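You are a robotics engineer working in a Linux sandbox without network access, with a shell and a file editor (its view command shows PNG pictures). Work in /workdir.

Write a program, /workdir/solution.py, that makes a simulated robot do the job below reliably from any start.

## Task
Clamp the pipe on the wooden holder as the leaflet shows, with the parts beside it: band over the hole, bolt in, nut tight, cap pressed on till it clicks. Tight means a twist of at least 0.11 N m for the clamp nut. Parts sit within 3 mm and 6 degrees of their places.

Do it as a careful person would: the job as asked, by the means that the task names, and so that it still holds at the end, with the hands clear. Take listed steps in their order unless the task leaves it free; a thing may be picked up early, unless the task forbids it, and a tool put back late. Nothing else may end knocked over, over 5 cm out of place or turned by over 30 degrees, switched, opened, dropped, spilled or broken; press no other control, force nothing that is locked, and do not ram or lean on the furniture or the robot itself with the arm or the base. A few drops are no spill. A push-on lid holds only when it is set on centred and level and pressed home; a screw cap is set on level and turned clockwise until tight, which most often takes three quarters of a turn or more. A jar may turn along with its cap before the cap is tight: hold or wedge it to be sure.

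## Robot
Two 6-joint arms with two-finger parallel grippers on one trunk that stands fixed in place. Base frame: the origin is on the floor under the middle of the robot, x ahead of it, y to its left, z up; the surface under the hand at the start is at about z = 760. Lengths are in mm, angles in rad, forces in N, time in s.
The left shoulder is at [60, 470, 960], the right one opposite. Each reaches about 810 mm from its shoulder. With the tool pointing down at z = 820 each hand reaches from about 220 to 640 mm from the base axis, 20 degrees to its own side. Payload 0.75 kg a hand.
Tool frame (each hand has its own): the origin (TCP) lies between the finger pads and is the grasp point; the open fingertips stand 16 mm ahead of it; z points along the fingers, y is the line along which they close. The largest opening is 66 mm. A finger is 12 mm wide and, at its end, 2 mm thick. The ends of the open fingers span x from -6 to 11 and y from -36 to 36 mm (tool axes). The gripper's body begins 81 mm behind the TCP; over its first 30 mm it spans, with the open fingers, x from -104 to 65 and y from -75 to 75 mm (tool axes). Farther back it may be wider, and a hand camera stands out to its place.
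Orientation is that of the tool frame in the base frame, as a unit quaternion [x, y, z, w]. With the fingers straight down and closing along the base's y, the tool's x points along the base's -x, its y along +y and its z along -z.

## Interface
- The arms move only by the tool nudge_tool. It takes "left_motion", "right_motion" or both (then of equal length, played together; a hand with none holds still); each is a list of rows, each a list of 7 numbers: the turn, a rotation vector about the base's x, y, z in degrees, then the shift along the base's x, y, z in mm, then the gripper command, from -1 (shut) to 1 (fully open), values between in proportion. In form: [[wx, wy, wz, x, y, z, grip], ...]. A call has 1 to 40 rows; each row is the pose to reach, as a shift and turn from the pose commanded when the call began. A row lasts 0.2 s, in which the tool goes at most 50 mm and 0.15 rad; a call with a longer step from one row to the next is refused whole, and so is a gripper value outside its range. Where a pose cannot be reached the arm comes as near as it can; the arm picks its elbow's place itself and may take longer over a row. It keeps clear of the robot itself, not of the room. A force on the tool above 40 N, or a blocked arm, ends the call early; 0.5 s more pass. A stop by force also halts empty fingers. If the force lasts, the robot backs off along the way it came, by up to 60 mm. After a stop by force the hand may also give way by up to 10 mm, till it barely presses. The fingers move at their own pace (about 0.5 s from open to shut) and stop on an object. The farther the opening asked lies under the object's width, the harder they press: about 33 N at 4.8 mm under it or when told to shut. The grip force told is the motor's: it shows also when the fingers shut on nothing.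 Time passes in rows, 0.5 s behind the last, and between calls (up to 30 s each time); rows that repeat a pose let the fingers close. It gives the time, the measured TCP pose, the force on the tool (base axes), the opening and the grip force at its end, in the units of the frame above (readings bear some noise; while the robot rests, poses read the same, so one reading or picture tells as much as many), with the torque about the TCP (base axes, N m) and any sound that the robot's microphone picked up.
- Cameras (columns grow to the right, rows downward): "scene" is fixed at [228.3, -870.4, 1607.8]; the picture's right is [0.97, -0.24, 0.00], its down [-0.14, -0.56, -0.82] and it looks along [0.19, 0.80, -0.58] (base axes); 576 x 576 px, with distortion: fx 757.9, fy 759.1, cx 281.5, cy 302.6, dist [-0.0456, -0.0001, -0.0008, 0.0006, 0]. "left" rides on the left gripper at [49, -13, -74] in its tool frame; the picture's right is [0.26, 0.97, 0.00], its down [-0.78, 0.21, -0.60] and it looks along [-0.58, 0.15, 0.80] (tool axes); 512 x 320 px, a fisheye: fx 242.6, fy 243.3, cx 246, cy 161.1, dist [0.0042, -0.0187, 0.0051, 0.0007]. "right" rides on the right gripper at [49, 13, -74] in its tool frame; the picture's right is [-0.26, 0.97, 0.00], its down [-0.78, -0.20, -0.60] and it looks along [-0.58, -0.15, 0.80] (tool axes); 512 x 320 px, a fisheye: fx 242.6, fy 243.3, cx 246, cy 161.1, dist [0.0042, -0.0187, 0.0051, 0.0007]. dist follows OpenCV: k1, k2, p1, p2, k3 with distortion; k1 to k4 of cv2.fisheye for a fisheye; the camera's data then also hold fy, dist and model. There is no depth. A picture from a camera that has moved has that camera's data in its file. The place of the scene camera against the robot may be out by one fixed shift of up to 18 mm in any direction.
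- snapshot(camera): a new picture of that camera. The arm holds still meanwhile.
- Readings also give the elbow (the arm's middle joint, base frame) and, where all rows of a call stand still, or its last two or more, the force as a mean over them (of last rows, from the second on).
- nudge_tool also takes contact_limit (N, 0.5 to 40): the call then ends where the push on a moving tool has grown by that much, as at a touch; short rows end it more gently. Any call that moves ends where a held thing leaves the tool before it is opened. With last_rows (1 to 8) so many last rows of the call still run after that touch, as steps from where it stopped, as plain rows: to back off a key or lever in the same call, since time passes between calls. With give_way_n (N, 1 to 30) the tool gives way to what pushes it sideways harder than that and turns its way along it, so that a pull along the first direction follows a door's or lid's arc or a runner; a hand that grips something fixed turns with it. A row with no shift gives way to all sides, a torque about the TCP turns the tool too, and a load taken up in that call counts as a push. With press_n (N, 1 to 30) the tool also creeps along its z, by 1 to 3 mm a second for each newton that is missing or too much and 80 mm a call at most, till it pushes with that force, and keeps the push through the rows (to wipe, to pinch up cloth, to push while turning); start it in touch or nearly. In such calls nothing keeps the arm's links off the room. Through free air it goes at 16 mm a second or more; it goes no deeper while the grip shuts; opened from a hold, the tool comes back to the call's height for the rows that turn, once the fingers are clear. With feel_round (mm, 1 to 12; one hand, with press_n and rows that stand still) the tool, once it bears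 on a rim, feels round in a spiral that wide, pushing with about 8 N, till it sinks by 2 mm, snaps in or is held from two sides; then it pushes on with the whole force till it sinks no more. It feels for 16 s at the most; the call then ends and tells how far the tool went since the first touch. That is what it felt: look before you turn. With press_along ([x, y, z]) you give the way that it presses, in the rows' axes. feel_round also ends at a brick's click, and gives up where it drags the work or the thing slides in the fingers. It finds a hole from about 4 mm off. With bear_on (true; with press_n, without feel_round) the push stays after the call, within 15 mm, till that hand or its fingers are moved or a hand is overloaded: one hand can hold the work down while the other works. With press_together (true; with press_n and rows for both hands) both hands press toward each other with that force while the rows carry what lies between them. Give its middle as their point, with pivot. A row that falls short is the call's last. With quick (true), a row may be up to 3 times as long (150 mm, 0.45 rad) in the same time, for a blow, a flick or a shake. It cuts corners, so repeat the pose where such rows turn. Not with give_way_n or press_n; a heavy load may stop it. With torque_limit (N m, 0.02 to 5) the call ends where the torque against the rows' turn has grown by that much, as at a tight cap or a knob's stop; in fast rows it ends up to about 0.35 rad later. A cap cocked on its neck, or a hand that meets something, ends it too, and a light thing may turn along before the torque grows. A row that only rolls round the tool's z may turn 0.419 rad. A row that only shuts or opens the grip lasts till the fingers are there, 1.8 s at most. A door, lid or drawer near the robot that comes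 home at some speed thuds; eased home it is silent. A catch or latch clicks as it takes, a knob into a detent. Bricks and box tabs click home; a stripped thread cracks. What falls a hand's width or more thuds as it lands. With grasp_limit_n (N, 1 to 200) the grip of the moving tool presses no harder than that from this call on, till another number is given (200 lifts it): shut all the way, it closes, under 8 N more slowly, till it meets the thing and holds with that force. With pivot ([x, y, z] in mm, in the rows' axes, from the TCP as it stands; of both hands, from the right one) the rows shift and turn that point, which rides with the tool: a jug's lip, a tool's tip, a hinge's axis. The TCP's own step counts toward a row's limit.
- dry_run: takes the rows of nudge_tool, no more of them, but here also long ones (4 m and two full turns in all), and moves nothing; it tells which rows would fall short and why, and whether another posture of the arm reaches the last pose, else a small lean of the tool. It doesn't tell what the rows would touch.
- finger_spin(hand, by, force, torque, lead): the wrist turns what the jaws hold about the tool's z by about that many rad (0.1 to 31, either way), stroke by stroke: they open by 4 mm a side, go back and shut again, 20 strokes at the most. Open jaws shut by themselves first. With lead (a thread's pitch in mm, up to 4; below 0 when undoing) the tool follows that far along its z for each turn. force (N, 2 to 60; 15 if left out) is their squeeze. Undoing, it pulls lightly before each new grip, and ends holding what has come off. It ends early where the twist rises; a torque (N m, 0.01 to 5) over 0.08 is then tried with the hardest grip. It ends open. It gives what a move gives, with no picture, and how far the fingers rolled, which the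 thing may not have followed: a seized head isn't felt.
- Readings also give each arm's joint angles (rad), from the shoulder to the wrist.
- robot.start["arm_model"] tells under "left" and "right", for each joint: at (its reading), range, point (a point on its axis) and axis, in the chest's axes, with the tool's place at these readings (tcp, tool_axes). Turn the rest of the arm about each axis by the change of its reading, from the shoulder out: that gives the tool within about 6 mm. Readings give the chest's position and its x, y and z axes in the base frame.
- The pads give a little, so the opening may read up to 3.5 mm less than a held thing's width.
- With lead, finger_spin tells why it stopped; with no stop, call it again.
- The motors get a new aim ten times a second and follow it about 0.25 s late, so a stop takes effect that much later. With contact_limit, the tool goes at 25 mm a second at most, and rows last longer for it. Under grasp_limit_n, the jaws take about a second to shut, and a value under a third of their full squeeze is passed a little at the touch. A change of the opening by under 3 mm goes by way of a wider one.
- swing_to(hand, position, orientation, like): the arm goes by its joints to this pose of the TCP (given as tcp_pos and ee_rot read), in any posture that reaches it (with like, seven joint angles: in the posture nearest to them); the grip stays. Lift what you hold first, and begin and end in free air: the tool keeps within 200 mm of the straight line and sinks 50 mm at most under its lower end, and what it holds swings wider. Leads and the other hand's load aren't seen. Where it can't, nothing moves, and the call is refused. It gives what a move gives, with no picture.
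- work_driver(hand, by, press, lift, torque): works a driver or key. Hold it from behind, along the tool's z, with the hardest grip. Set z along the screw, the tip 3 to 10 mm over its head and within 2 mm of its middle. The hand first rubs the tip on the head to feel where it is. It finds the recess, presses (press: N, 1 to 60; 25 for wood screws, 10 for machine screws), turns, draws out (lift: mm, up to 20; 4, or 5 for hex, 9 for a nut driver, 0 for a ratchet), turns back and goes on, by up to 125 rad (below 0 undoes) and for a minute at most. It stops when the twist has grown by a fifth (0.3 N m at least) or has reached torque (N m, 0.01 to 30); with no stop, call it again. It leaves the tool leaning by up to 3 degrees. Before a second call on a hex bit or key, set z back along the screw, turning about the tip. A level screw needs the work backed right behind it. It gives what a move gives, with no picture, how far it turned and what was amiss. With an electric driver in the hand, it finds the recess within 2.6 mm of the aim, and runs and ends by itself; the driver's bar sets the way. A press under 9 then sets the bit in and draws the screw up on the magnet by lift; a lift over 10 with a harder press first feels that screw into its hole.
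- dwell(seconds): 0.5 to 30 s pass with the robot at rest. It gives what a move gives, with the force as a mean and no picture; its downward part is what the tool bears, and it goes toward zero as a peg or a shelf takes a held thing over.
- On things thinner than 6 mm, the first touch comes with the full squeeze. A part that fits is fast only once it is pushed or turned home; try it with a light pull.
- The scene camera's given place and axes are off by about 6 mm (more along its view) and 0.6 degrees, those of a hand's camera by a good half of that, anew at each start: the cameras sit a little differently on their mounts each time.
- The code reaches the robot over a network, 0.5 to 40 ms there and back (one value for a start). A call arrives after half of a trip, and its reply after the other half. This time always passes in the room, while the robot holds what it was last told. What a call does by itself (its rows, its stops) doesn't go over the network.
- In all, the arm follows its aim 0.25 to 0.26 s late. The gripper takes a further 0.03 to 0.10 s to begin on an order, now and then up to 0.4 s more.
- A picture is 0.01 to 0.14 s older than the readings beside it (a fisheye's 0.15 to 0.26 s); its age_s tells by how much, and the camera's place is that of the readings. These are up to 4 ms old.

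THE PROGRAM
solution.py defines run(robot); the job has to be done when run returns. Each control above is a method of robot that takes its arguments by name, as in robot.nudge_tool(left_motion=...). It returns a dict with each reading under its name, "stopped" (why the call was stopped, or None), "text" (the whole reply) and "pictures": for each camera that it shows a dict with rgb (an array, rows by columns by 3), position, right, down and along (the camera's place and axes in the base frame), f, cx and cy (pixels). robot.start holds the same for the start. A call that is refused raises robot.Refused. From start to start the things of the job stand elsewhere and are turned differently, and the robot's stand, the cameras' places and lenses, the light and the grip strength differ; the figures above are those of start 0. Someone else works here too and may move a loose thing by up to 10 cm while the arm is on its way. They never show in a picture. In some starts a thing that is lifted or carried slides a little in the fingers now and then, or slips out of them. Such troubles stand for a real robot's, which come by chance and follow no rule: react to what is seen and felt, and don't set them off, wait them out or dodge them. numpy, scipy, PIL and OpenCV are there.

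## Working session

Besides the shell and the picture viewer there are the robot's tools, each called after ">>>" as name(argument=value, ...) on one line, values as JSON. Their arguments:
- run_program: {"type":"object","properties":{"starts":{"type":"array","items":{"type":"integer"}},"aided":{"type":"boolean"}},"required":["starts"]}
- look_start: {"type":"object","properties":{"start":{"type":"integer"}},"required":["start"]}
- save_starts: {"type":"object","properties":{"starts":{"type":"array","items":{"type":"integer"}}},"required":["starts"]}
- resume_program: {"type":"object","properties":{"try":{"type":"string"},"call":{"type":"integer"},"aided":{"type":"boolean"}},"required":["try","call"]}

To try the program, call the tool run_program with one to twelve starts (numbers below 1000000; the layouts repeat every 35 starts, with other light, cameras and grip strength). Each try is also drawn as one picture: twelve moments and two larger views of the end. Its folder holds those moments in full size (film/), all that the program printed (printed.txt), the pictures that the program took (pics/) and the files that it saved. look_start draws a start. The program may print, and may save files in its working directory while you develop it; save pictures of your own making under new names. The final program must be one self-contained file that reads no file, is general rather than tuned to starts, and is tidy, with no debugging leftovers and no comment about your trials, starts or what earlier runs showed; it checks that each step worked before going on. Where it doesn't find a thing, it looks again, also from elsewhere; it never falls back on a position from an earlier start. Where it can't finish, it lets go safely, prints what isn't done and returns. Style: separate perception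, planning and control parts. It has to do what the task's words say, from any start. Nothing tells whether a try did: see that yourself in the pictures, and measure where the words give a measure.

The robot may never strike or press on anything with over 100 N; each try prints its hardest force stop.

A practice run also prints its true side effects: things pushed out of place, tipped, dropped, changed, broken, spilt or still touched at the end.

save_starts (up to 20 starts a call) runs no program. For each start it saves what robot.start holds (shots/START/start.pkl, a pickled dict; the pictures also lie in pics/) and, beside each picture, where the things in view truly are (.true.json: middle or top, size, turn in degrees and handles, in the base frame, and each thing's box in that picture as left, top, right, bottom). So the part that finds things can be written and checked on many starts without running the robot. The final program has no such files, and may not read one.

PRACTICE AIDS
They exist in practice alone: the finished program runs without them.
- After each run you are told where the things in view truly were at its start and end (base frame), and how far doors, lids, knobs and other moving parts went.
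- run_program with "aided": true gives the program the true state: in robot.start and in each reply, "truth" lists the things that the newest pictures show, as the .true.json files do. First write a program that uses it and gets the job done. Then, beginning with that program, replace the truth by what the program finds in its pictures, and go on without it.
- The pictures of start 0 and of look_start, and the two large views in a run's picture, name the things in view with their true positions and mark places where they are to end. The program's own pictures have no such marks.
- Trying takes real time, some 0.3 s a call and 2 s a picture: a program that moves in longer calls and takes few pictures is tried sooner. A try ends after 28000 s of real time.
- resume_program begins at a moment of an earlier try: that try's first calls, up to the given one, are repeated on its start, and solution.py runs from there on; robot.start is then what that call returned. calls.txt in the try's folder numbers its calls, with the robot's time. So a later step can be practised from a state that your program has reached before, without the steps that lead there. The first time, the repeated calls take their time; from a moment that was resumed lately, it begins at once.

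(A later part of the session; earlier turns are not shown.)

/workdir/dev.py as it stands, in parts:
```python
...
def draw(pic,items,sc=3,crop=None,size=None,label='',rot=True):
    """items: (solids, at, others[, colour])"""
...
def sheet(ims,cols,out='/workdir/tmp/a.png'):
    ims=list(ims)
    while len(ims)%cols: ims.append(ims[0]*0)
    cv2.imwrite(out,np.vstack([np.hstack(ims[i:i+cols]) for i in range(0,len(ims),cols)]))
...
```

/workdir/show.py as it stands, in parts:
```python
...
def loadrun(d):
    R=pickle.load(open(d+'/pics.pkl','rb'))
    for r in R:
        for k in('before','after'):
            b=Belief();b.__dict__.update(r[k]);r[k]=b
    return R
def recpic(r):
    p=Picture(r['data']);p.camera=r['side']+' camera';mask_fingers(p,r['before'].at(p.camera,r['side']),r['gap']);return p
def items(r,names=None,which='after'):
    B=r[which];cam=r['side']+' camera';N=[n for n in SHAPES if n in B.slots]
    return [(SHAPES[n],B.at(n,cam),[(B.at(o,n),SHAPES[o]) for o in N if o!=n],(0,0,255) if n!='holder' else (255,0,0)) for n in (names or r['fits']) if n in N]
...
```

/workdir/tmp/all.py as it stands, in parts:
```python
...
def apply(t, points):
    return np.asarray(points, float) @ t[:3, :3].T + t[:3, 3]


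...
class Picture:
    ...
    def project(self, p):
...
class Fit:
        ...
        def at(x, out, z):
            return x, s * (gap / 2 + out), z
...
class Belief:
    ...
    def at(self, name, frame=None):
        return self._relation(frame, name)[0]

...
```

>>> run_program(starts=[5,6,33,31,19,15], aided=true)

```text
start 5: the program ran to its end; ended at 115 s after 70 calls; force stops 0; side effects: none; picture: runs/015_start5/film.png
truly, at the start (base frame, mm): steel band clamp middle [486.0, -145.0, 773.0], turned -110.0 degrees; short carriage bolt middle [389.0, -84.0, 775.0], turned 154.0 degrees; clamp nut middle [299.0, -135.0, 764.0], turned -53.0 degrees; white end cap middle [417.0, -271.0, 773.0], turned 161.0 degrees; tall socket middle [385.0, -18.0, 792.0], turned -80.0 degrees; clamp leaflet middle [633.0, -19.0, 854.0], turned -91.0 degrees
truly, at the end (base frame, mm): steel band clamp middle [450.0, 6.0, 808.0], turned -90.0 degrees; short carriage bolt middle [389.0, -84.0, 775.0], turned 154.0 degrees; clamp nut middle [299.0, -135.0, 764.0], turned -53.0 degrees; white end cap middle [417.0, -271.0, 773.0], turned 161.0 degrees; tall socket middle [385.0, -18.0, 792.0], turned -80.0 degrees; clamp leaflet middle [633.0, -19.0, 854.0], turned -91.0 degrees; spare repair clamp sprung half middle [376.0, -681.0, 990.0], turned to 16.4 degrees (shut 0.0, open 60.0); spare repair clamp middle [370.0, -682.0, 965.0], turned -80.0 degrees
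truly, parts that move: spare repair clamp sprung half turns from 0 (shut) to 60 (open) degrees: 16.4 at the start, 16.4 to 16.4 on the way, 16.4 at the end

start 6: the program ran to its end; ended at 129 s after 65 calls; force stops 2, the hardest at 40 N; side effects: none; picture: runs/015_start6/film.png
truly, at the start (base frame, mm): steel band clamp middle [569.0, -204.0, 773.0], turned -89.0 degrees; short carriage bolt middle [396.0, -206.0, 775.0], turned 85.0 degrees; clamp nut middle [393.0, 32.0, 764.0], turned -132.0 degrees; white end cap middle [474.0, -239.0, 773.0], turned 20.0 degrees; tall socket middle [356.0, -14.0, 792.0], turned -106.0 degrees; clamp leaflet middle [614.0, 88.0, 854.0], turned -81.0 degrees
truly, at the end (base frame, mm): steel band clamp middle [480.0, -134.0, 791.0], turned -90.0 degrees; short carriage bolt middle [396.0, -206.0, 775.0], turned 85.0 degrees; clamp nut middle [393.0, 32.0, 764.0], turned -132.0 degrees; white end cap middle [474.0, -239.0, 773.0], turned 20.0 degrees; tall socket middle [356.0, -14.0, 792.0], turned -106.0 degrees; clamp leaflet middle [614.0, 88.0, 854.0], turned -81.0 degrees; spare repair clamp sprung half middle [376.0, -731.0, 990.0], turned to 16.4 degrees (shut 0.0, open 60.0); spare repair clamp middle [370.0, -732.0, 965.0], turned -80.0 degrees
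truly, parts that move: spare repair clamp sprung half turns from 0 (shut) to 60 (open) degrees: 16.4 at the start, 16.4 to 16.4 on the way, 16.4 at the end; blue bleed cock turns from 0 (shut) to 90 (open) degrees: 0 at the start, 0 to 0 on the way, 0 at the end; red supply valve lever turns from 0 (shut) to 90 (open) degrees: 0 at the start, 0 to 0 on the way, 0 at the end; gauge needle turns from 0 (shut) to 270 (open) degrees: -0 at the start, -0 to -0 on the way, -0 at the end; hose connector release collar slides from 0 (shut) to 4 (open) mm: -0 at the start, -0 to -0 on the way, -0 at the end

start 33: the program ran to its end; ended at 118 s after 69 calls; force stops 0; side effects: none; picture: runs/015_start33/film.png
truly, at the start (base frame, mm): steel band clamp middle [564.0, -147.0, 773.0], turned -58.0 degrees; short carriage bolt middle [337.0, -142.0, 775.0], turned -116.0 degrees; clamp nut middle [311.0, 28.0, 764.0], turned -8.0 degrees; white end cap middle [400.0, -256.0, 773.0], turned 68.0 degrees; tall socket middle [344.0, -62.0, 792.0], turned -68.0 degrees; clamp leaflet middle [604.0, 87.0, 854.0], turned -83.0 degrees
truly, at the end (base frame, mm): steel band clamp middle [450.0, -38.0, 808.0], turned -90.0 degrees; short carriage bolt middle [337.0, -142.0, 775.0], turned -116.0 degrees; clamp nut middle [311.0, 28.0, 764.0], turned -8.0 degrees; white end cap middle [400.0, -256.0, 773.0], turned 68.0 degrees; tall socket middle [344.0, -62.0, 792.0], turned -68.0 degrees; clamp leaflet middle [604.0, 87.0, 854.0], turned -83.0 degrees; spare repair clamp sprung half middle [376.0, -731.0, 990.0], turned to 16.4 degrees (shut 0.0, open 60.0); spare repair clamp middle [370.0, -732.0, 965.0], turned -80.0 degrees
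truly, parts that move: spare repair clamp sprung half turns from 0 (shut) to 60 (open) degrees: 16.4 at the start, 16.4 to 16.4 on the way, 16.4 at the end; red supply valve lever turns from 0 (shut) to 90 (open) degrees: 0 at the start, 0 to 0 on the way, 0 at the end; blue bleed cock turns from 0 (shut) to 90 (open) degrees: 0 at the start, 0 to 0 on the way, 0 at the end; hose connector release collar slides from 0 (shut) to 4 (open) mm: -0 at the start, -0 to -0 on the way, -0 at the end; gauge needle turns from 0 (shut) to 270 (open) degrees: -0 at the start, -0 to -0 on the way, -0 at the end

start 31: the program ran to its end; ended at 128 s after 73 calls; force stops 2, the hardest at 40 N; side effects: none; picture: runs/015_start31/film.png
truly, at the start (base frame, mm): steel band clamp middle [521.0, -162.0, 773.0], turned -75.0 degrees; short carriage bolt middle [354.0, -247.0, 775.0], turned 52.0 degrees; clamp nut middle [350.0, 53.0, 764.0], turned -156.0 degrees; white end cap middle [323.0, -301.0, 773.0], turned 162.0 degrees; tall socket middle [350.0, 100.0, 792.0], turned -107.0 degrees; spare repair clamp sprung half middle [376.0, -681.0, 990.0], turned to 16.4 degrees (shut 0.0, open 60.0); spare repair clamp middle [370.0, -682.0, 965.0], turned -80.0 degrees; steel parts dish middle [570.0, -690.0, 981.0], turned -90.0 degrees; clamp leaflet middle [614.0, 89.0, 854.0], turned -87.0 degrees; carriage bolt middle [339.0, -797.0, 968.0], turned 120.0 degrees; 3/8 inch hex nut middle [338.0, -794.0, 968.0], turned 120.0 degrees; small 7/16 inch socket middle [450.0, -830.0, 974.0], turned -90.0 degrees
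truly, at the end (base frame, mm): steel band clamp middle [472.0, -107.0, 790.0], turned -108.0 degrees; short carriage bolt middle [354.0, -247.0, 775.0], turned 52.0 degrees; clamp nut middle [350.0, 53.0, 764.0], turned -156.0 degrees; white end cap middle [323.0, -301.0, 773.0], turned 162.0 degrees; tall socket middle [350.0, 100.0, 792.0], turned -107.0 degrees; clamp leaflet middle [614.0, 89.0, 854.0], turned -87.0 degrees; spare repair clamp sprung half middle [376.0, -681.0, 990.0], turned to 16.4 degrees (shut 0.0, open 60.0); spare repair clamp middle [370.0, -682.0, 965.0], turned -80.0 degrees
truly, parts that move: spare repair clamp sprung half turns from 0 (shut) to 60 (open) degrees: 16.4 at the start, 16.4 to 16.4 on the way, 16.4 at the end; blue bleed cock turns from 0 (shut) to 90 (open) degrees: 0 at the start, 0 to 0 on the way, 0 at the end

start 19: the program ran to its end; ended at 123 s after 74 calls; force stops 0; side effects: none; picture: runs/015_start19/film.png
truly, at the start (base frame, mm): steel band clamp middle [521.0, -134.0, 773.0], turned -117.0 degrees; short carriage bolt middle [325.0, -129.0, 775.0], turned -105.0 degrees; clamp nut middle [416.0, -112.0, 764.0], turned -139.0 degrees; white end cap middle [316.0, -70.0, 773.0], turned -15.0 degrees; tall socket middle [331.0, 5.0, 792.0], turned -80.0 degrees; clamp leaflet middle [636.0, 112.0, 854.0], turned -78.0 degrees; spare repair clamp sprung half middle [376.0, -681.0, 990.0], turned to 16.4 degrees (shut 0.0, open 60.0); spare repair clamp middle [370.0, -682.0, 965.0], turned -80.0 degrees
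truly, at the end (base frame, mm): steel band clamp middle [450.0, 10.0, 808.0], turned -90.0 degrees; short carriage bolt middle [325.0, -129.0, 775.0], turned -105.0 degrees; clamp nut middle [416.0, -112.0, 764.0], turned -139.0 degrees; white end cap middle [316.0, -70.0, 773.0], turned -15.0 degrees; tall socket middle [331.0, 5.0, 792.0], turned -80.0 degrees; clamp leaflet middle [636.0, 112.0, 854.0], turned -78.0 degrees; spare repair clamp sprung half middle [376.0, -681.0, 990.0], turned to 16.4 degrees (shut 0.0, open 60.0); spare repair clamp middle [370.0, -682.0, 965.0], turned -80.0 degrees
truly, parts that move: spare repair clamp sprung half turns from 0 (shut) to 60 (open) degrees: 16.4 at the start, 16.4 to 16.4 on the way, 16.4 at the end; blue bleed cock turns from 0 (shut) to 90 (open) degrees: 0 at the start, 0 to 0 on the way, 0 at the end; red supply valve lever turns from 0 (shut) to 90 (open) degrees: 0 at the start, 0 to 0 on the way, 0 at the end

start 15: the program crashed; ended at 95 s after 60 calls; force stops 0; side effects: qc band is still touched; picture: runs/015_start15/film.png
truly, at the start (base frame, mm): steel band clamp middle [426.0, -184.0, 773.0], turned -113.0 degrees; short carriage bolt middle [309.0, -36.0, 775.0], turned -171.0 degrees; clamp nut middle [358.0, 18.0, 764.0], turned 138.0 degrees; white end cap middle [337.0, -321.0, 773.0], turned -52.0 degrees; tall socket middle [349.0, -86.0, 792.0], turned -87.0 degrees; clamp leaflet middle [651.0, 39.0, 854.0], turned -90.0 degrees; spare repair clamp sprung half middle [376.0, -681.0, 990.0], turned to 16.4 degrees (shut 0.0, open 60.0); spare repair clamp middle [370.0, -682.0, 965.0], turned -80.0 degrees
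truly, at the end (base frame, mm): steel band clamp middle [450.0, -43.0, 810.0], turned -90.0 degrees; short carriage bolt middle [309.0, -36.0, 775.0], turned -171.0 degrees; clamp nut middle [341.0, -31.0, 764.0], turned 141.0 degrees; white end cap middle [337.0, -321.0, 773.0], turned -52.0 degrees; tall socket middle [349.0, -86.0, 792.0], turned -87.0 degrees; clamp leaflet middle [651.0, 39.0, 854.0], turned -90.0 degrees; green water hose middle [834.0, -268.0, 785.0]
truly, parts that move: spare repair clamp sprung half turns from 0 (shut) to 60 (open) degrees: 16.4 at the start, 16.4 to 16.4 on the way, 16.4 at the end
Traceback (most recent call last):
  File "solution.py", line 1461, in run
    try: _run(_Robot(robot))
         ~~~~^^^^^^^^^^^^^^^
  File "solution.py", line 1491, in _run
    arm.line(aim(0,up),5,touching=True,rest=3);B.loosen('band',spread(.5,1));E.look(o,'holder','band');E.look(side,'holder','band')
    ~~~~~~~~^^^^^^^^^^^^^^^^^^^^^^^^^^^^^^^^^^
  File "solution.py", line 1447, in g
    n=_D['calls'];r=f(self,*a,**kw);t=show(self,r,_D['calls']-n,*a,**kw)
                    ~^^^^^^^^^^^^^^
  File "solution.py", line 1222, in line
    return self.follow(path, touching=touching, **options)
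           ~~~~~~~~~~~^^^^^^^^^^^^^^^^^^^^^^^^^^^^^^^^^^^^
  File "solution.py", line 1211, in follow
    if not self._aim_at(aims + aims[-1:] * rest, touching, **options):
           ~~~~~~~~~~~~^^^^^^^^^^^^^^^^^^^^^^^^^^^^^^^^^^^^^^^^^^^^^^
  File "solution.py", line 1195, in _aim_at
    reply = self._nudge([(rotvec_of(t[:3, :3] @ start[:3, :3].T), t[:3, 3] - start[:3, 3])
  File "solution.py", line 1189, in _nudge
    return self.robot.nudge_tool(**{self.side + '_motion': rows}, **options)
           ~~~~~~~~~~~~~~~~~~~~~^^^^^^^^^^^^^^^^^^^^^^^^^^^^^^^^^^^^^^^^^^^^
  File "solution.py", line 1399, in g
    rep=f(**kw); s._note(rep); _D['log'].append((k,kw,{a:b for a,b in rep.items() if a not in('pictures','truth')}))
Refused: row 6 steps farther than a row can; nothing moved
```

```bash
cd /workdir && tail -n +12 runs/015_start5/log.txt | grep -v "holder ok" | cut -c1-190; for s in 33 19; do echo == $s; tail -n 16 runs/015_start$s/log.txt | grep -v "holder ok" | cut -c1-150; done; for s in 6 31; do echo == $s; grep -A22 BAND runs/015_start$s/log.txt | grep -v "holder ok" | cut -c1-290; done
```

```text
  #8 l socket ok 0.55 n69 d 0.7 0.6
  #8 l bolt NO 0.68 n8 d 0.0 0.0
  #8 l nut ok 0.38 n68 d 2.5 0.3
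  #10 l socket ok 0.48 n40 d 0.2 0.1
  #10 l bolt ok 0.41 n23 d 0.4 0.1
  #10 l nut NO 0.00 n0 d 0.0 0.0
  #11 set_gap r 56.0 f 0.1 F(0.6 0.9 -0.1)
  #13 r band ok 0.43 n188 d 2.6 1.3
  #15 r band ok 0.39 n174 d 1.9 0.2
  #20 settle r True n4 q2 1.74 (-0.8 0.7 -0.1)(-0.2 0.4 0.2) F(-0.1 1.2 0.5)
  #21 set_gap r 44.1 f 0.1 F(-2.1 -0.9 -0.2)
  #22 r band ok 0.38 n159 d 1.2 0.1
  #25 settle r True n2 q2 1.75 (0.3 0.3 0.1)(0.4 -0.6 -0.1) F(-0.1 -0.5 2.2)
  #26 line r (1.2 -0.0 0.6)(0.1 -0.2 -0.4) F(-6.5 -3.4 1.9)
  #27 set_gap r 31.7 f 23.2 F(-5.7 -2.1 3.0)
  #29 r band ok 0.44 n132 d 1.2 1.3 slip (-0.8 0.7 -0.6)(1.2 -0.0 -0.3)
BAND right 14
  #32 r band ok 0.39 n131 d 0.1 0.7 H (1.2 -132.1 51.5)(0.8 -0.8 -0.3) sd(0.6 0.5 0.7 0.7 0.7 0.4) slip (-1.2 0.8 -0.7)(1.6 -0.5 -0.6)
  #35 settle r True n3 q2 1.49 (-0.5 -0.5 0.2)(-0.1 -1.7 -1.2) F(1.4 0.2 -2.4)
  #37 l band ok 0.34 n231 d 1.7 2.4 H (1.5 -125.7 50.6)(-1.3 -0.0 -0.8) sd(0.5 0.5 0.5 0.4 0.5 0.4) slip (-0.7 0.4 -0.2)(0.6 0.6 -0.4)
  #44 settle r True n7 q2 1.49 (-1.1 0.4 1.5)(-1.2 -0.4 -0.7) F(-3.2 -0.1 -0.5)
  #45 l band ok 0.33 n233 d 0.9 0.5 H (-0.0 -120.6 50.7)(-1.5 0.1 -0.6) sd(0.5 0.5 0.4 0.3 0.4 0.3) slip (-0.5 0.4 -0.0)(0.4 0.9 -0.4)
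  #46 r band ok 0.38 n154 d 0.2 0.3 H (-0.5 -120.4 50.7)(-1.4 0.0 -0.7) sd(0.4 0.3 0.4 0.3 0.4 0.3) slip (-0.7 0.3 0.2)(0.6 0.7 -0.5)
  #52 settle r True n6 q2 1.49 (0.1 0.4 1.3)(-1.2 -0.6 -0.2) F(4.7 3.9 -1.8)
  #53 line r (-1.5 -0.4 -0.0)(-0.2 0.6 -0.2) F(-6.8 -4.1 0.6)
  #54 l band ok 0.35 n235 d 0.7 0.1 H (-1.0 -109.2 49.8)(-0.3 0.8 -0.2) sd(0.5 0.5 0.4 0.3 0.3 0.3) slip (-0.5 0.3 0.2)(0.6 0.8 -0.4)
  #55 line r (-1.9 -4.1 -1.3)(-0.7 0.5 -0.3) F(-10.4 -8.2 0.5)
  #56 l band ok 0.32 n225 d 1.3 0.9 H (-1.1 -53.2 48.8)(-0.7 2.4 0.7) sd(0.6 0.5 0.4 0.5 0.5 0.6) slip (-0.2 0.9 0.1)(0.5 0.8 0.4)
  #57 line r (-2.0 -3.2 -1.5)(-0.4 0.6 0.1) F(-8.8 -8.3 0.1)
  #58 l band ok 0.29 n205 d 1.8 0.5 H (-0.6 -2.7 49.2)(-0.3 0.5 0.6) sd(0.6 0.4 0.5 0.6 0.6 0.5) slip (0.5 1.6 -0.3)(0.6 0.7 1.0)
  #59 r band ok 0.34 n146 d 0.3 0.7 H (-0.8 -2.9 49.2)(-0.4 0.8 -0.2) sd(0.2 0.2 0.3 0.4 0.5 0.3) slip (1.0 1.2 1.3)(0.4 1.5 0.5)
  #61 set_gap r 43.9 f 0.1 F(-6.3 -5.4 0.2)
  #62 l band ok 0.31 n207 d 1.1 6.0 H (-1.0 -2.9 49.3)(0.7 -4.8 0.6) sd(0.6 0.4 0.4 0.5 0.7 0.6)
  #64 l band ok 0.32 n206 d 0.1 0.2 H (-0.9 -2.9 49.3)(0.5 -4.9 0.8) sd(0.5 0.3 0.4 0.4 0.5 0.4)
  #66 r band ok 0.32 n172 d 0.4 0.8 H (-0.8 -3.2 49.1)(0.2 -5.2 0.2) sd(0.2 0.2 0.3 0.3 1.0 0.2)
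  #67 l band ok 0.32 n221 d 0.1 0.4 H (-0.7 -3.2 49.2)(0.1 -4.9 0.4) sd(0.2 0.2 0.2 0.3 0.5 0.2)
{'name': 'steel band clamp', 'centre': [450.0, 6.0, 808.0], 'size': [76.0, 64.0, 32.0], 'yaw': -90.0, 'tilt': 5, 'foot_top_z': [789.0, 827.0]}
  #70 l band ok 0.31 n230 d 0.5 0.1 H (-0.8 -3.2 49.3)(0.1 -4.8 0.4) sd(0.2 0.2 0.2 0.2 0.3 0.2)
{'name': 'steel band clamp', 'centre': [450.0, 6.0, 808.0], 'size': [76.0, 64.0, 32.0], 'yaw': -90.0, 'tilt': 5, 'foot_top_z': [789.0, 827.0]}
== 33
  #57 l band ok 0.35 n219 d 1.2 0.1 H (0.1 2.2 49.1)(-0.4 3.8 0.1) sd(0.6 0.6 0.4 0.4 0.5 0.6) slip (-0.9 0.1 0.9)(-1.8 -0.2 -1.1)
  #58 r band ok 0.32 n126 d 0.8 0.3 H (-0.4 1.9 49.3)(-0.5 4.0 -0.5) sd(0.2 0.3 0.3 0.3 0.4 0.3) slip (0.2 -1.0 4.1)(-1.4 0.2 -1.1)
  #60 set_gap r 44.4 f 0.1 F(-9.3 -7.7 -0.2)
  #61 l band ok 0.36 n205 d 2.1 9.3 H (-0.4 3.0 49.2)(-1.2 -4.9 0.0) sd(0.5 0.5 0.4 0.5 0.5 0.6)
  #63 l band ok 0.36 n205 d 0.3 0.5 H (-0.2 3.2 49.2)(-1.0 -5.1 0.4) sd(0.4 0.4 0.3 0.4 0.4 0.5)
  #65 r band ok 0.37 n133 d 1.0 0.6 H (-0.3 2.5 49.2)(-1.3 -4.7 -0.1) sd(0.2 0.2 0.2 0.3 0.9 0.3)
  #66 l band ok 0.38 n216 d 0.3 0.5 H (-0.2 2.7 49.3)(-1.3 -5.2 0.1) sd(0.2 0.2 0.2 0.2 0.4 0.2)
{'name': 'steel band clamp', 'centre': [450.0, -38.0, 808.0], 'size': [76.0, 64.0, 32.0], 'yaw': -90.0, 'tilt': 5, 'foot_top_z': [789.0, 827.0]}
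  #69 l band ok 0.35 n224 d 0.4 0.4 H (-0.3 2.7 49.4)(-1.2 -4.9 0.2) sd(0.2 0.2 0.2 0.2 0.3 0.2)
{'name': 'steel band clamp', 'centre': [450.0, -38.0, 808.0], 'size': [76.0, 64.0, 32.0], 'yaw': -90.0, 'tilt': 5, 'foot_top_z': [789.0, 827.0]}
== 19
  #61 l band ok 0.42 n121 d 1.1 1.6 H (-0.9 0.4 49.8)(-1.4 14.5 -0.6) sd(1.2 0.5 0.4 0.8 0.5 0.7) slip (1.4 -3.1 2.4)(-0.9 -1.0 -0.7)
  #62 r band ok 0.34 n57 d 1.0 1.2 H (0.2 -0.4 49.6)(-0.6 14.3 -1.7) sd(0.3 0.3 0.2 0.3 0.4 0.3) slip (2.3 -3.0 3.3)(0.1 -1.3 -1.8)
  #64 set_gap r 44.5 f 0.0 F(-10.1 -9.4 0.1)
  #65 l band ok 0.47 n105 d 1.2 17.4 H (-0.7 0.3 49.5)(-1.7 -2.8 -1.9) sd(0.8 0.5 0.5 1.1 0.7 0.8)
  #67 l band ok 0.46 n115 d 0.5 0.5 H (-0.3 0.4 49.5)(-1.8 -3.0 -1.5) sd(0.7 0.4 0.4 0.8 0.5 0.6)
  #69 r band ok 0.25 n196 d 0.4 2.1 H (-0.2 0.1 49.6)(-1.1 -4.9 -1.9) sd(0.2 0.2 0.2 0.4 0.5 0.3)
  #70 l band ok 0.46 n129 d 0.2 1.0 H (-0.0 0.1 49.5)(-1.2 -3.9 -1.7) sd(0.2 0.2 0.2 0.3 0.4 0.2)
{'name': 'steel band clamp', 'centre': [450.0, 10.0, 808.0], 'size': [76.0, 64.0, 32.0], 'yaw': -90.0, 'tilt': 5, 'foot_top_z': [789.0, 827.0]}
  #74 l band ok 0.37 n234 d 0.3 0.4 H (-0.1 0.1 49.6)(-0.9 -4.0 -1.6) sd(0.2 0.2 0.2 0.3 0.3 0.2)
{'name': 'steel band clamp', 'centre': [450.0, 10.0, 808.0], 'size': [76.0, 64.0, 32.0], 'yaw': -90.0, 'tilt': 5, 'foot_top_z': [789.0, 827.0]}
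== 6
BAND right 14
  #28 r band ok 0.36 n124 d 0.2 0.4 H (-0.1 -129.4 51.5)(0.3 -0.3 -0.4) sd(0.6 0.5 0.7 0.9 0.7 0.4) slip (-1.9 1.0 -0.7)(1.2 -1.9 -0.5)
  #30 settle r True n2 q2 1.61 (-2.0 -0.1 0.4)(-0.7 -0.8 -0.6) F(0.0 -0.9 -2.7)
  #32 l band ok 0.35 n217 d 3.4 1.3 H (-0.3 -125.6 52.3)(-1.4 -0.1 -0.3) sd(0.5 0.4 0.4 0.4 0.4 0.4) slip (-1.4 0.9 1.0)(0.5 -1.5 -0.2)
  #40 settle r True n8 q2 1.60 (0.0 0.2 1.6)(-1.2 -0.7 -0.3) F(-0.5 -0.2 -2.1)
  #41 l band ok 0.35 n233 d 1.4 1.0 H (0.5 -121.1 50.1)(-1.4 0.3 -0.2) sd(0.6 0.5 0.4 0.3 0.4 0.4) slip (-1.3 0.7 1.1)(0.3 -0.8 -0.2)
  #42 r band ok 0.41 n126 d 0.1 0.1 H (0.1 -120.8 50.2)(-1.4 0.3 -0.3) sd(0.4 0.3 0.4 0.3 0.3 0.3) slip (-1.4 0.7 1.3)(0.5 -0.9 -0.3)
  #45 settle r True n3 q2 1.60 (-0.0 0.3 1.3)(-1.1 0.2 -0.0) F(-3.5 -2.2 -2.5)
  #46 line r (2.4 -9.6 -0.5)(-0.8 0.1 0.5) F(-8.0 -11.3 4.0)
  #47 l band ok 0.36 n235 d 0.5 0.3 H (2.4 -119.0 49.8)(-0.7 0.4 0.5) sd(0.4 0.4 0.3 0.3 0.3 0.3) slip (-1.4 0.6 1.3)(0.5 -0.6 -0.3)

  #49 l band ok 0.38 n216 d 1.1 6.5 H (4.6 -116.0 52.6)(-2.3 -8.9 0.8) sd(0.7 0.7 0.5 0.5 0.6 0.7) slip (-1.9 0.8 0.6)(0.6 -6.9 0.2)
  #50 nudge_tool: stopped in row 7 (right hand): the force on the tool passed its limit at 40 N (the readings are from after the stop); the commanded pose is now the measured one | 
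  #50 line r (11.2 -66.8 -8.1)(-2.9 -6.4 -0.7) F(4.3 3.1 -1.5)
  #51 l band ok 0.33 n214 d 1.9 1.2 H (13.6 -117.7 41.6)(-1.6 -4.3 -0.5) sd(0.8 0.8 0.6 0.6 0.6 0.7) slip (-1.3 0.6 1.2)(1.6 -6.8 0.4)
  #52 nudge_tool: stopped in row 20 (right hand): the force on the tool passed its limit at 40 N (the readings are from after the stop); the commanded pose is now the measured one | 
== 31
BAND right 14
  #30 r band ok 0.41 n131 d 0.3 0.4 H (-2.0 -132.7 49.3)(-0.2 -0.5 -0.1) sd(0.6 0.4 0.7 0.7 0.7 0.4) slip (-2.5 -0.2 0.7)(1.1 -0.4 -2.4)
  #33 settle r True n3 q2 1.46 (-0.8 0.7 0.6)(0.4 -1.6 -1.0) F(1.0 0.6 -2.7)
  #35 l band ok 0.33 n228 d 2.7 2.8 H (1.7 -124.1 51.5)(-1.2 0.2 -0.5) sd(0.5 0.5 0.4 0.4 0.4 0.4) slip (-1.7 -0.5 2.1)(-0.2 0.6 -2.2)
  #43 settle r False n8 q2 1.46 (1.2 -0.9 -0.1)(0.1 0.3 0.4) F(-1.6 -0.4 -2.6)
  #44 l band ok 0.36 n222 d 1.7 0.5 H (1.1 -121.7 48.8)(-0.3 0.7 0.4) sd(0.5 0.6 0.4 0.3 0.4 0.4) slip (-1.6 -0.5 2.3)(-0.4 0.9 -2.2)
  #45 r band ok 0.45 n157 d 0.3 0.2 H (0.7 -121.6 48.8)(-0.2 0.7 0.4) sd(0.4 0.3 0.4 0.3 0.3 0.3) slip (-1.8 -0.6 2.3)(-0.2 0.8 -2.2)
  #53 settle r True n8 q2 1.46 (0.3 -0.0 -0.1)(0.3 0.7 0.7) F(-2.4 -1.0 -2.1)
  #54 line r (5.0 -8.2 -0.9)(-0.4 -0.3 -0.4) F(-4.6 -7.3 1.3)
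  #55 l band ok 0.35 n213 d 0.4 0.2 H (5.5 -117.6 48.8)(-0.5 -0.0 -0.3) sd(0.5 0.5 0.4 0.3 0.3 0.3) slip (-1.7 -0.7 2.4)(-0.3 1.0 -2.1)

  #57 l band ok 0.29 n215 d 3.8 7.6 H (6.2 -115.0 59.7)(-8.3 -3.6 1.1) sd(0.7 0.9 0.6 0.6 0.7 0.9) slip (-3.7 -1.0 -0.0)(-5.5 -3.6 0.6)
  #58 nudge_tool: stopped in row 6 (right hand): the force on the tool passed its limit at 40 N (the readings are from after the stop); the commanded pose is now the measured one | 
  #58 line r (11.7 -64.2 -0.0)(-8.3 -4.1 2.0) F(4.7 2.8 -0.9)
  #59 l band ok 0.26 n206 d 1.9 2.2 H (11.7 -116.0 47.0)(-6.4 -1.3 2.6) sd(0.6 0.9 0.6 0.6 0.7 0.7) slip (-3.2 -1.4 1.0)(-3.7 -2.9 1.3)
  #60 nudge_tool: stopped in row 13 (right hand): the force on the tool passed its limit at 40 N (the readings are from after the stop); the commanded pose is now the measured one | 
```

```bash
cd /workdir && export OMP_NUM_THREADS=1 && cat > tmp/p2.py <<'E'
import sys;sys.path.insert(0,'/workdir')
from show import *
ims=[]
for s in (5,33,19):
    r=loadrun('/workdir/runs/015_start%d'%s)[-1]
    p=recpic(r);c=p.project(apply(r['after'].at('band',p.camera),[-30,0,-5]))
    ims.append(np.vstack([draw(p,it,4,c,(560,400),'%d'%(r['no'])) for it in([],items(r))]))
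sheet(ims,3)
E
python3 tmp/p2.py
```

```text
(no output)
```

View /workdir/tmp/a.png

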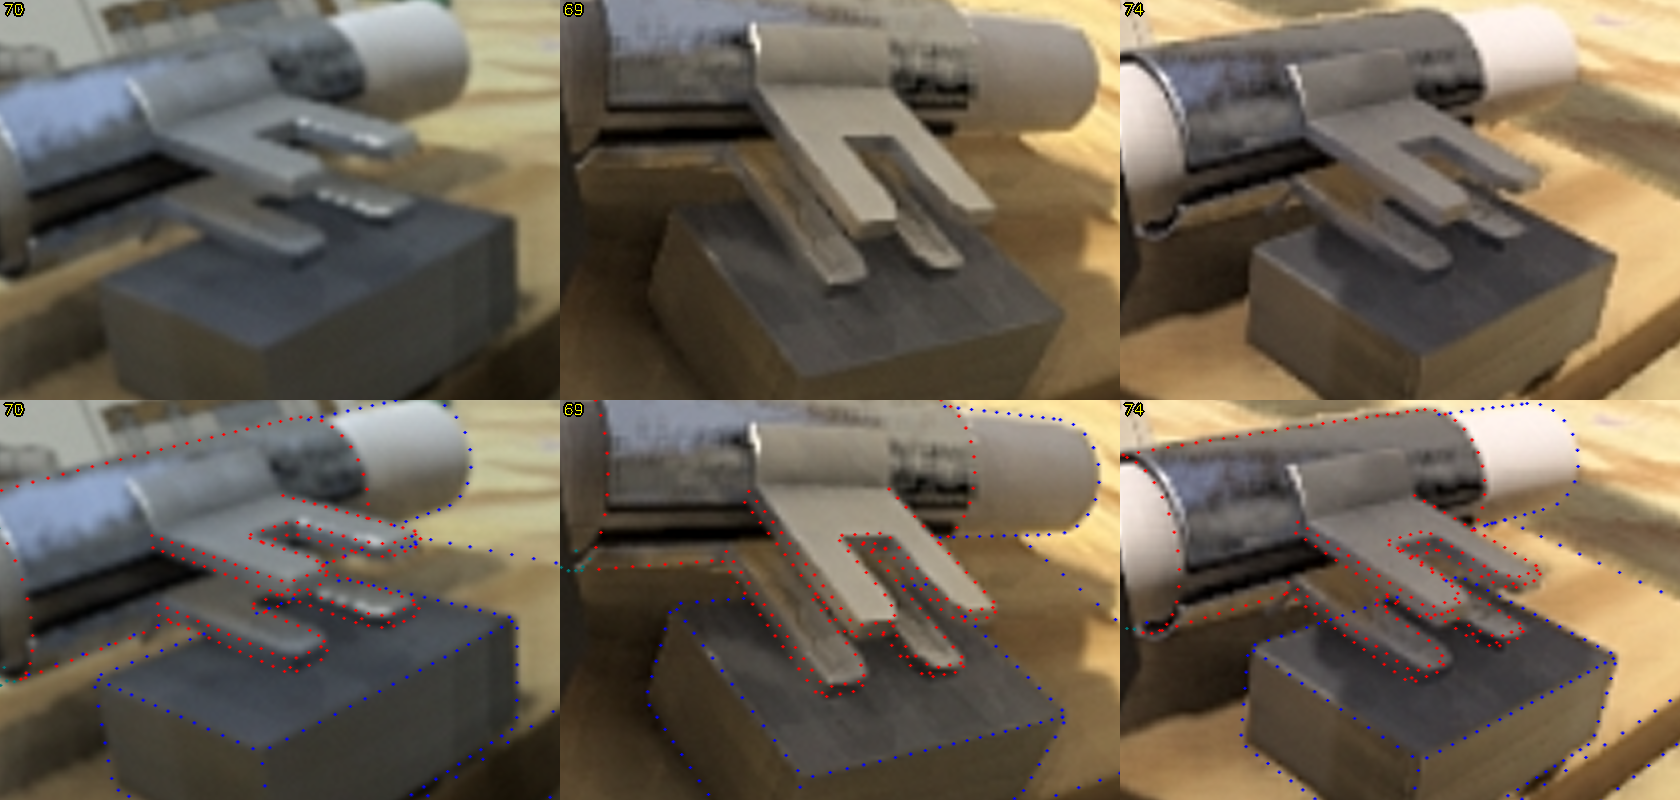

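```bash
cd /workdir && export OMP_NUM_THREADS=1 && cat > tmp/p2.py <<'E'
import sys;sys.path.insert(0,'/workdir')
from show import *
ims=[]
for s,no in ((5,70),(19,74),(33,57),(19,61),(19,62),(5,59),(33,58),(5,56)):
    r=[r for r in loadrun('/workdir/runs/015_start%d'%s) if r['no']==no][0]
    p=recpic(r);at=r['after'].at('band',p.camera);c=p.project(apply(at,[-38,0,-2]));sc=np.linalg.norm(apply(at,[-38,0,-2]))/28
    im=draw(p,[],sc,c,(420,340),'%d'%(r['no']));ims.append(cv2.normalize(im,None,0,330,cv2.NORM_MINMAX))
sheet(ims,4)
E
python3 tmp/p2.py
```

```text
(no output)
```

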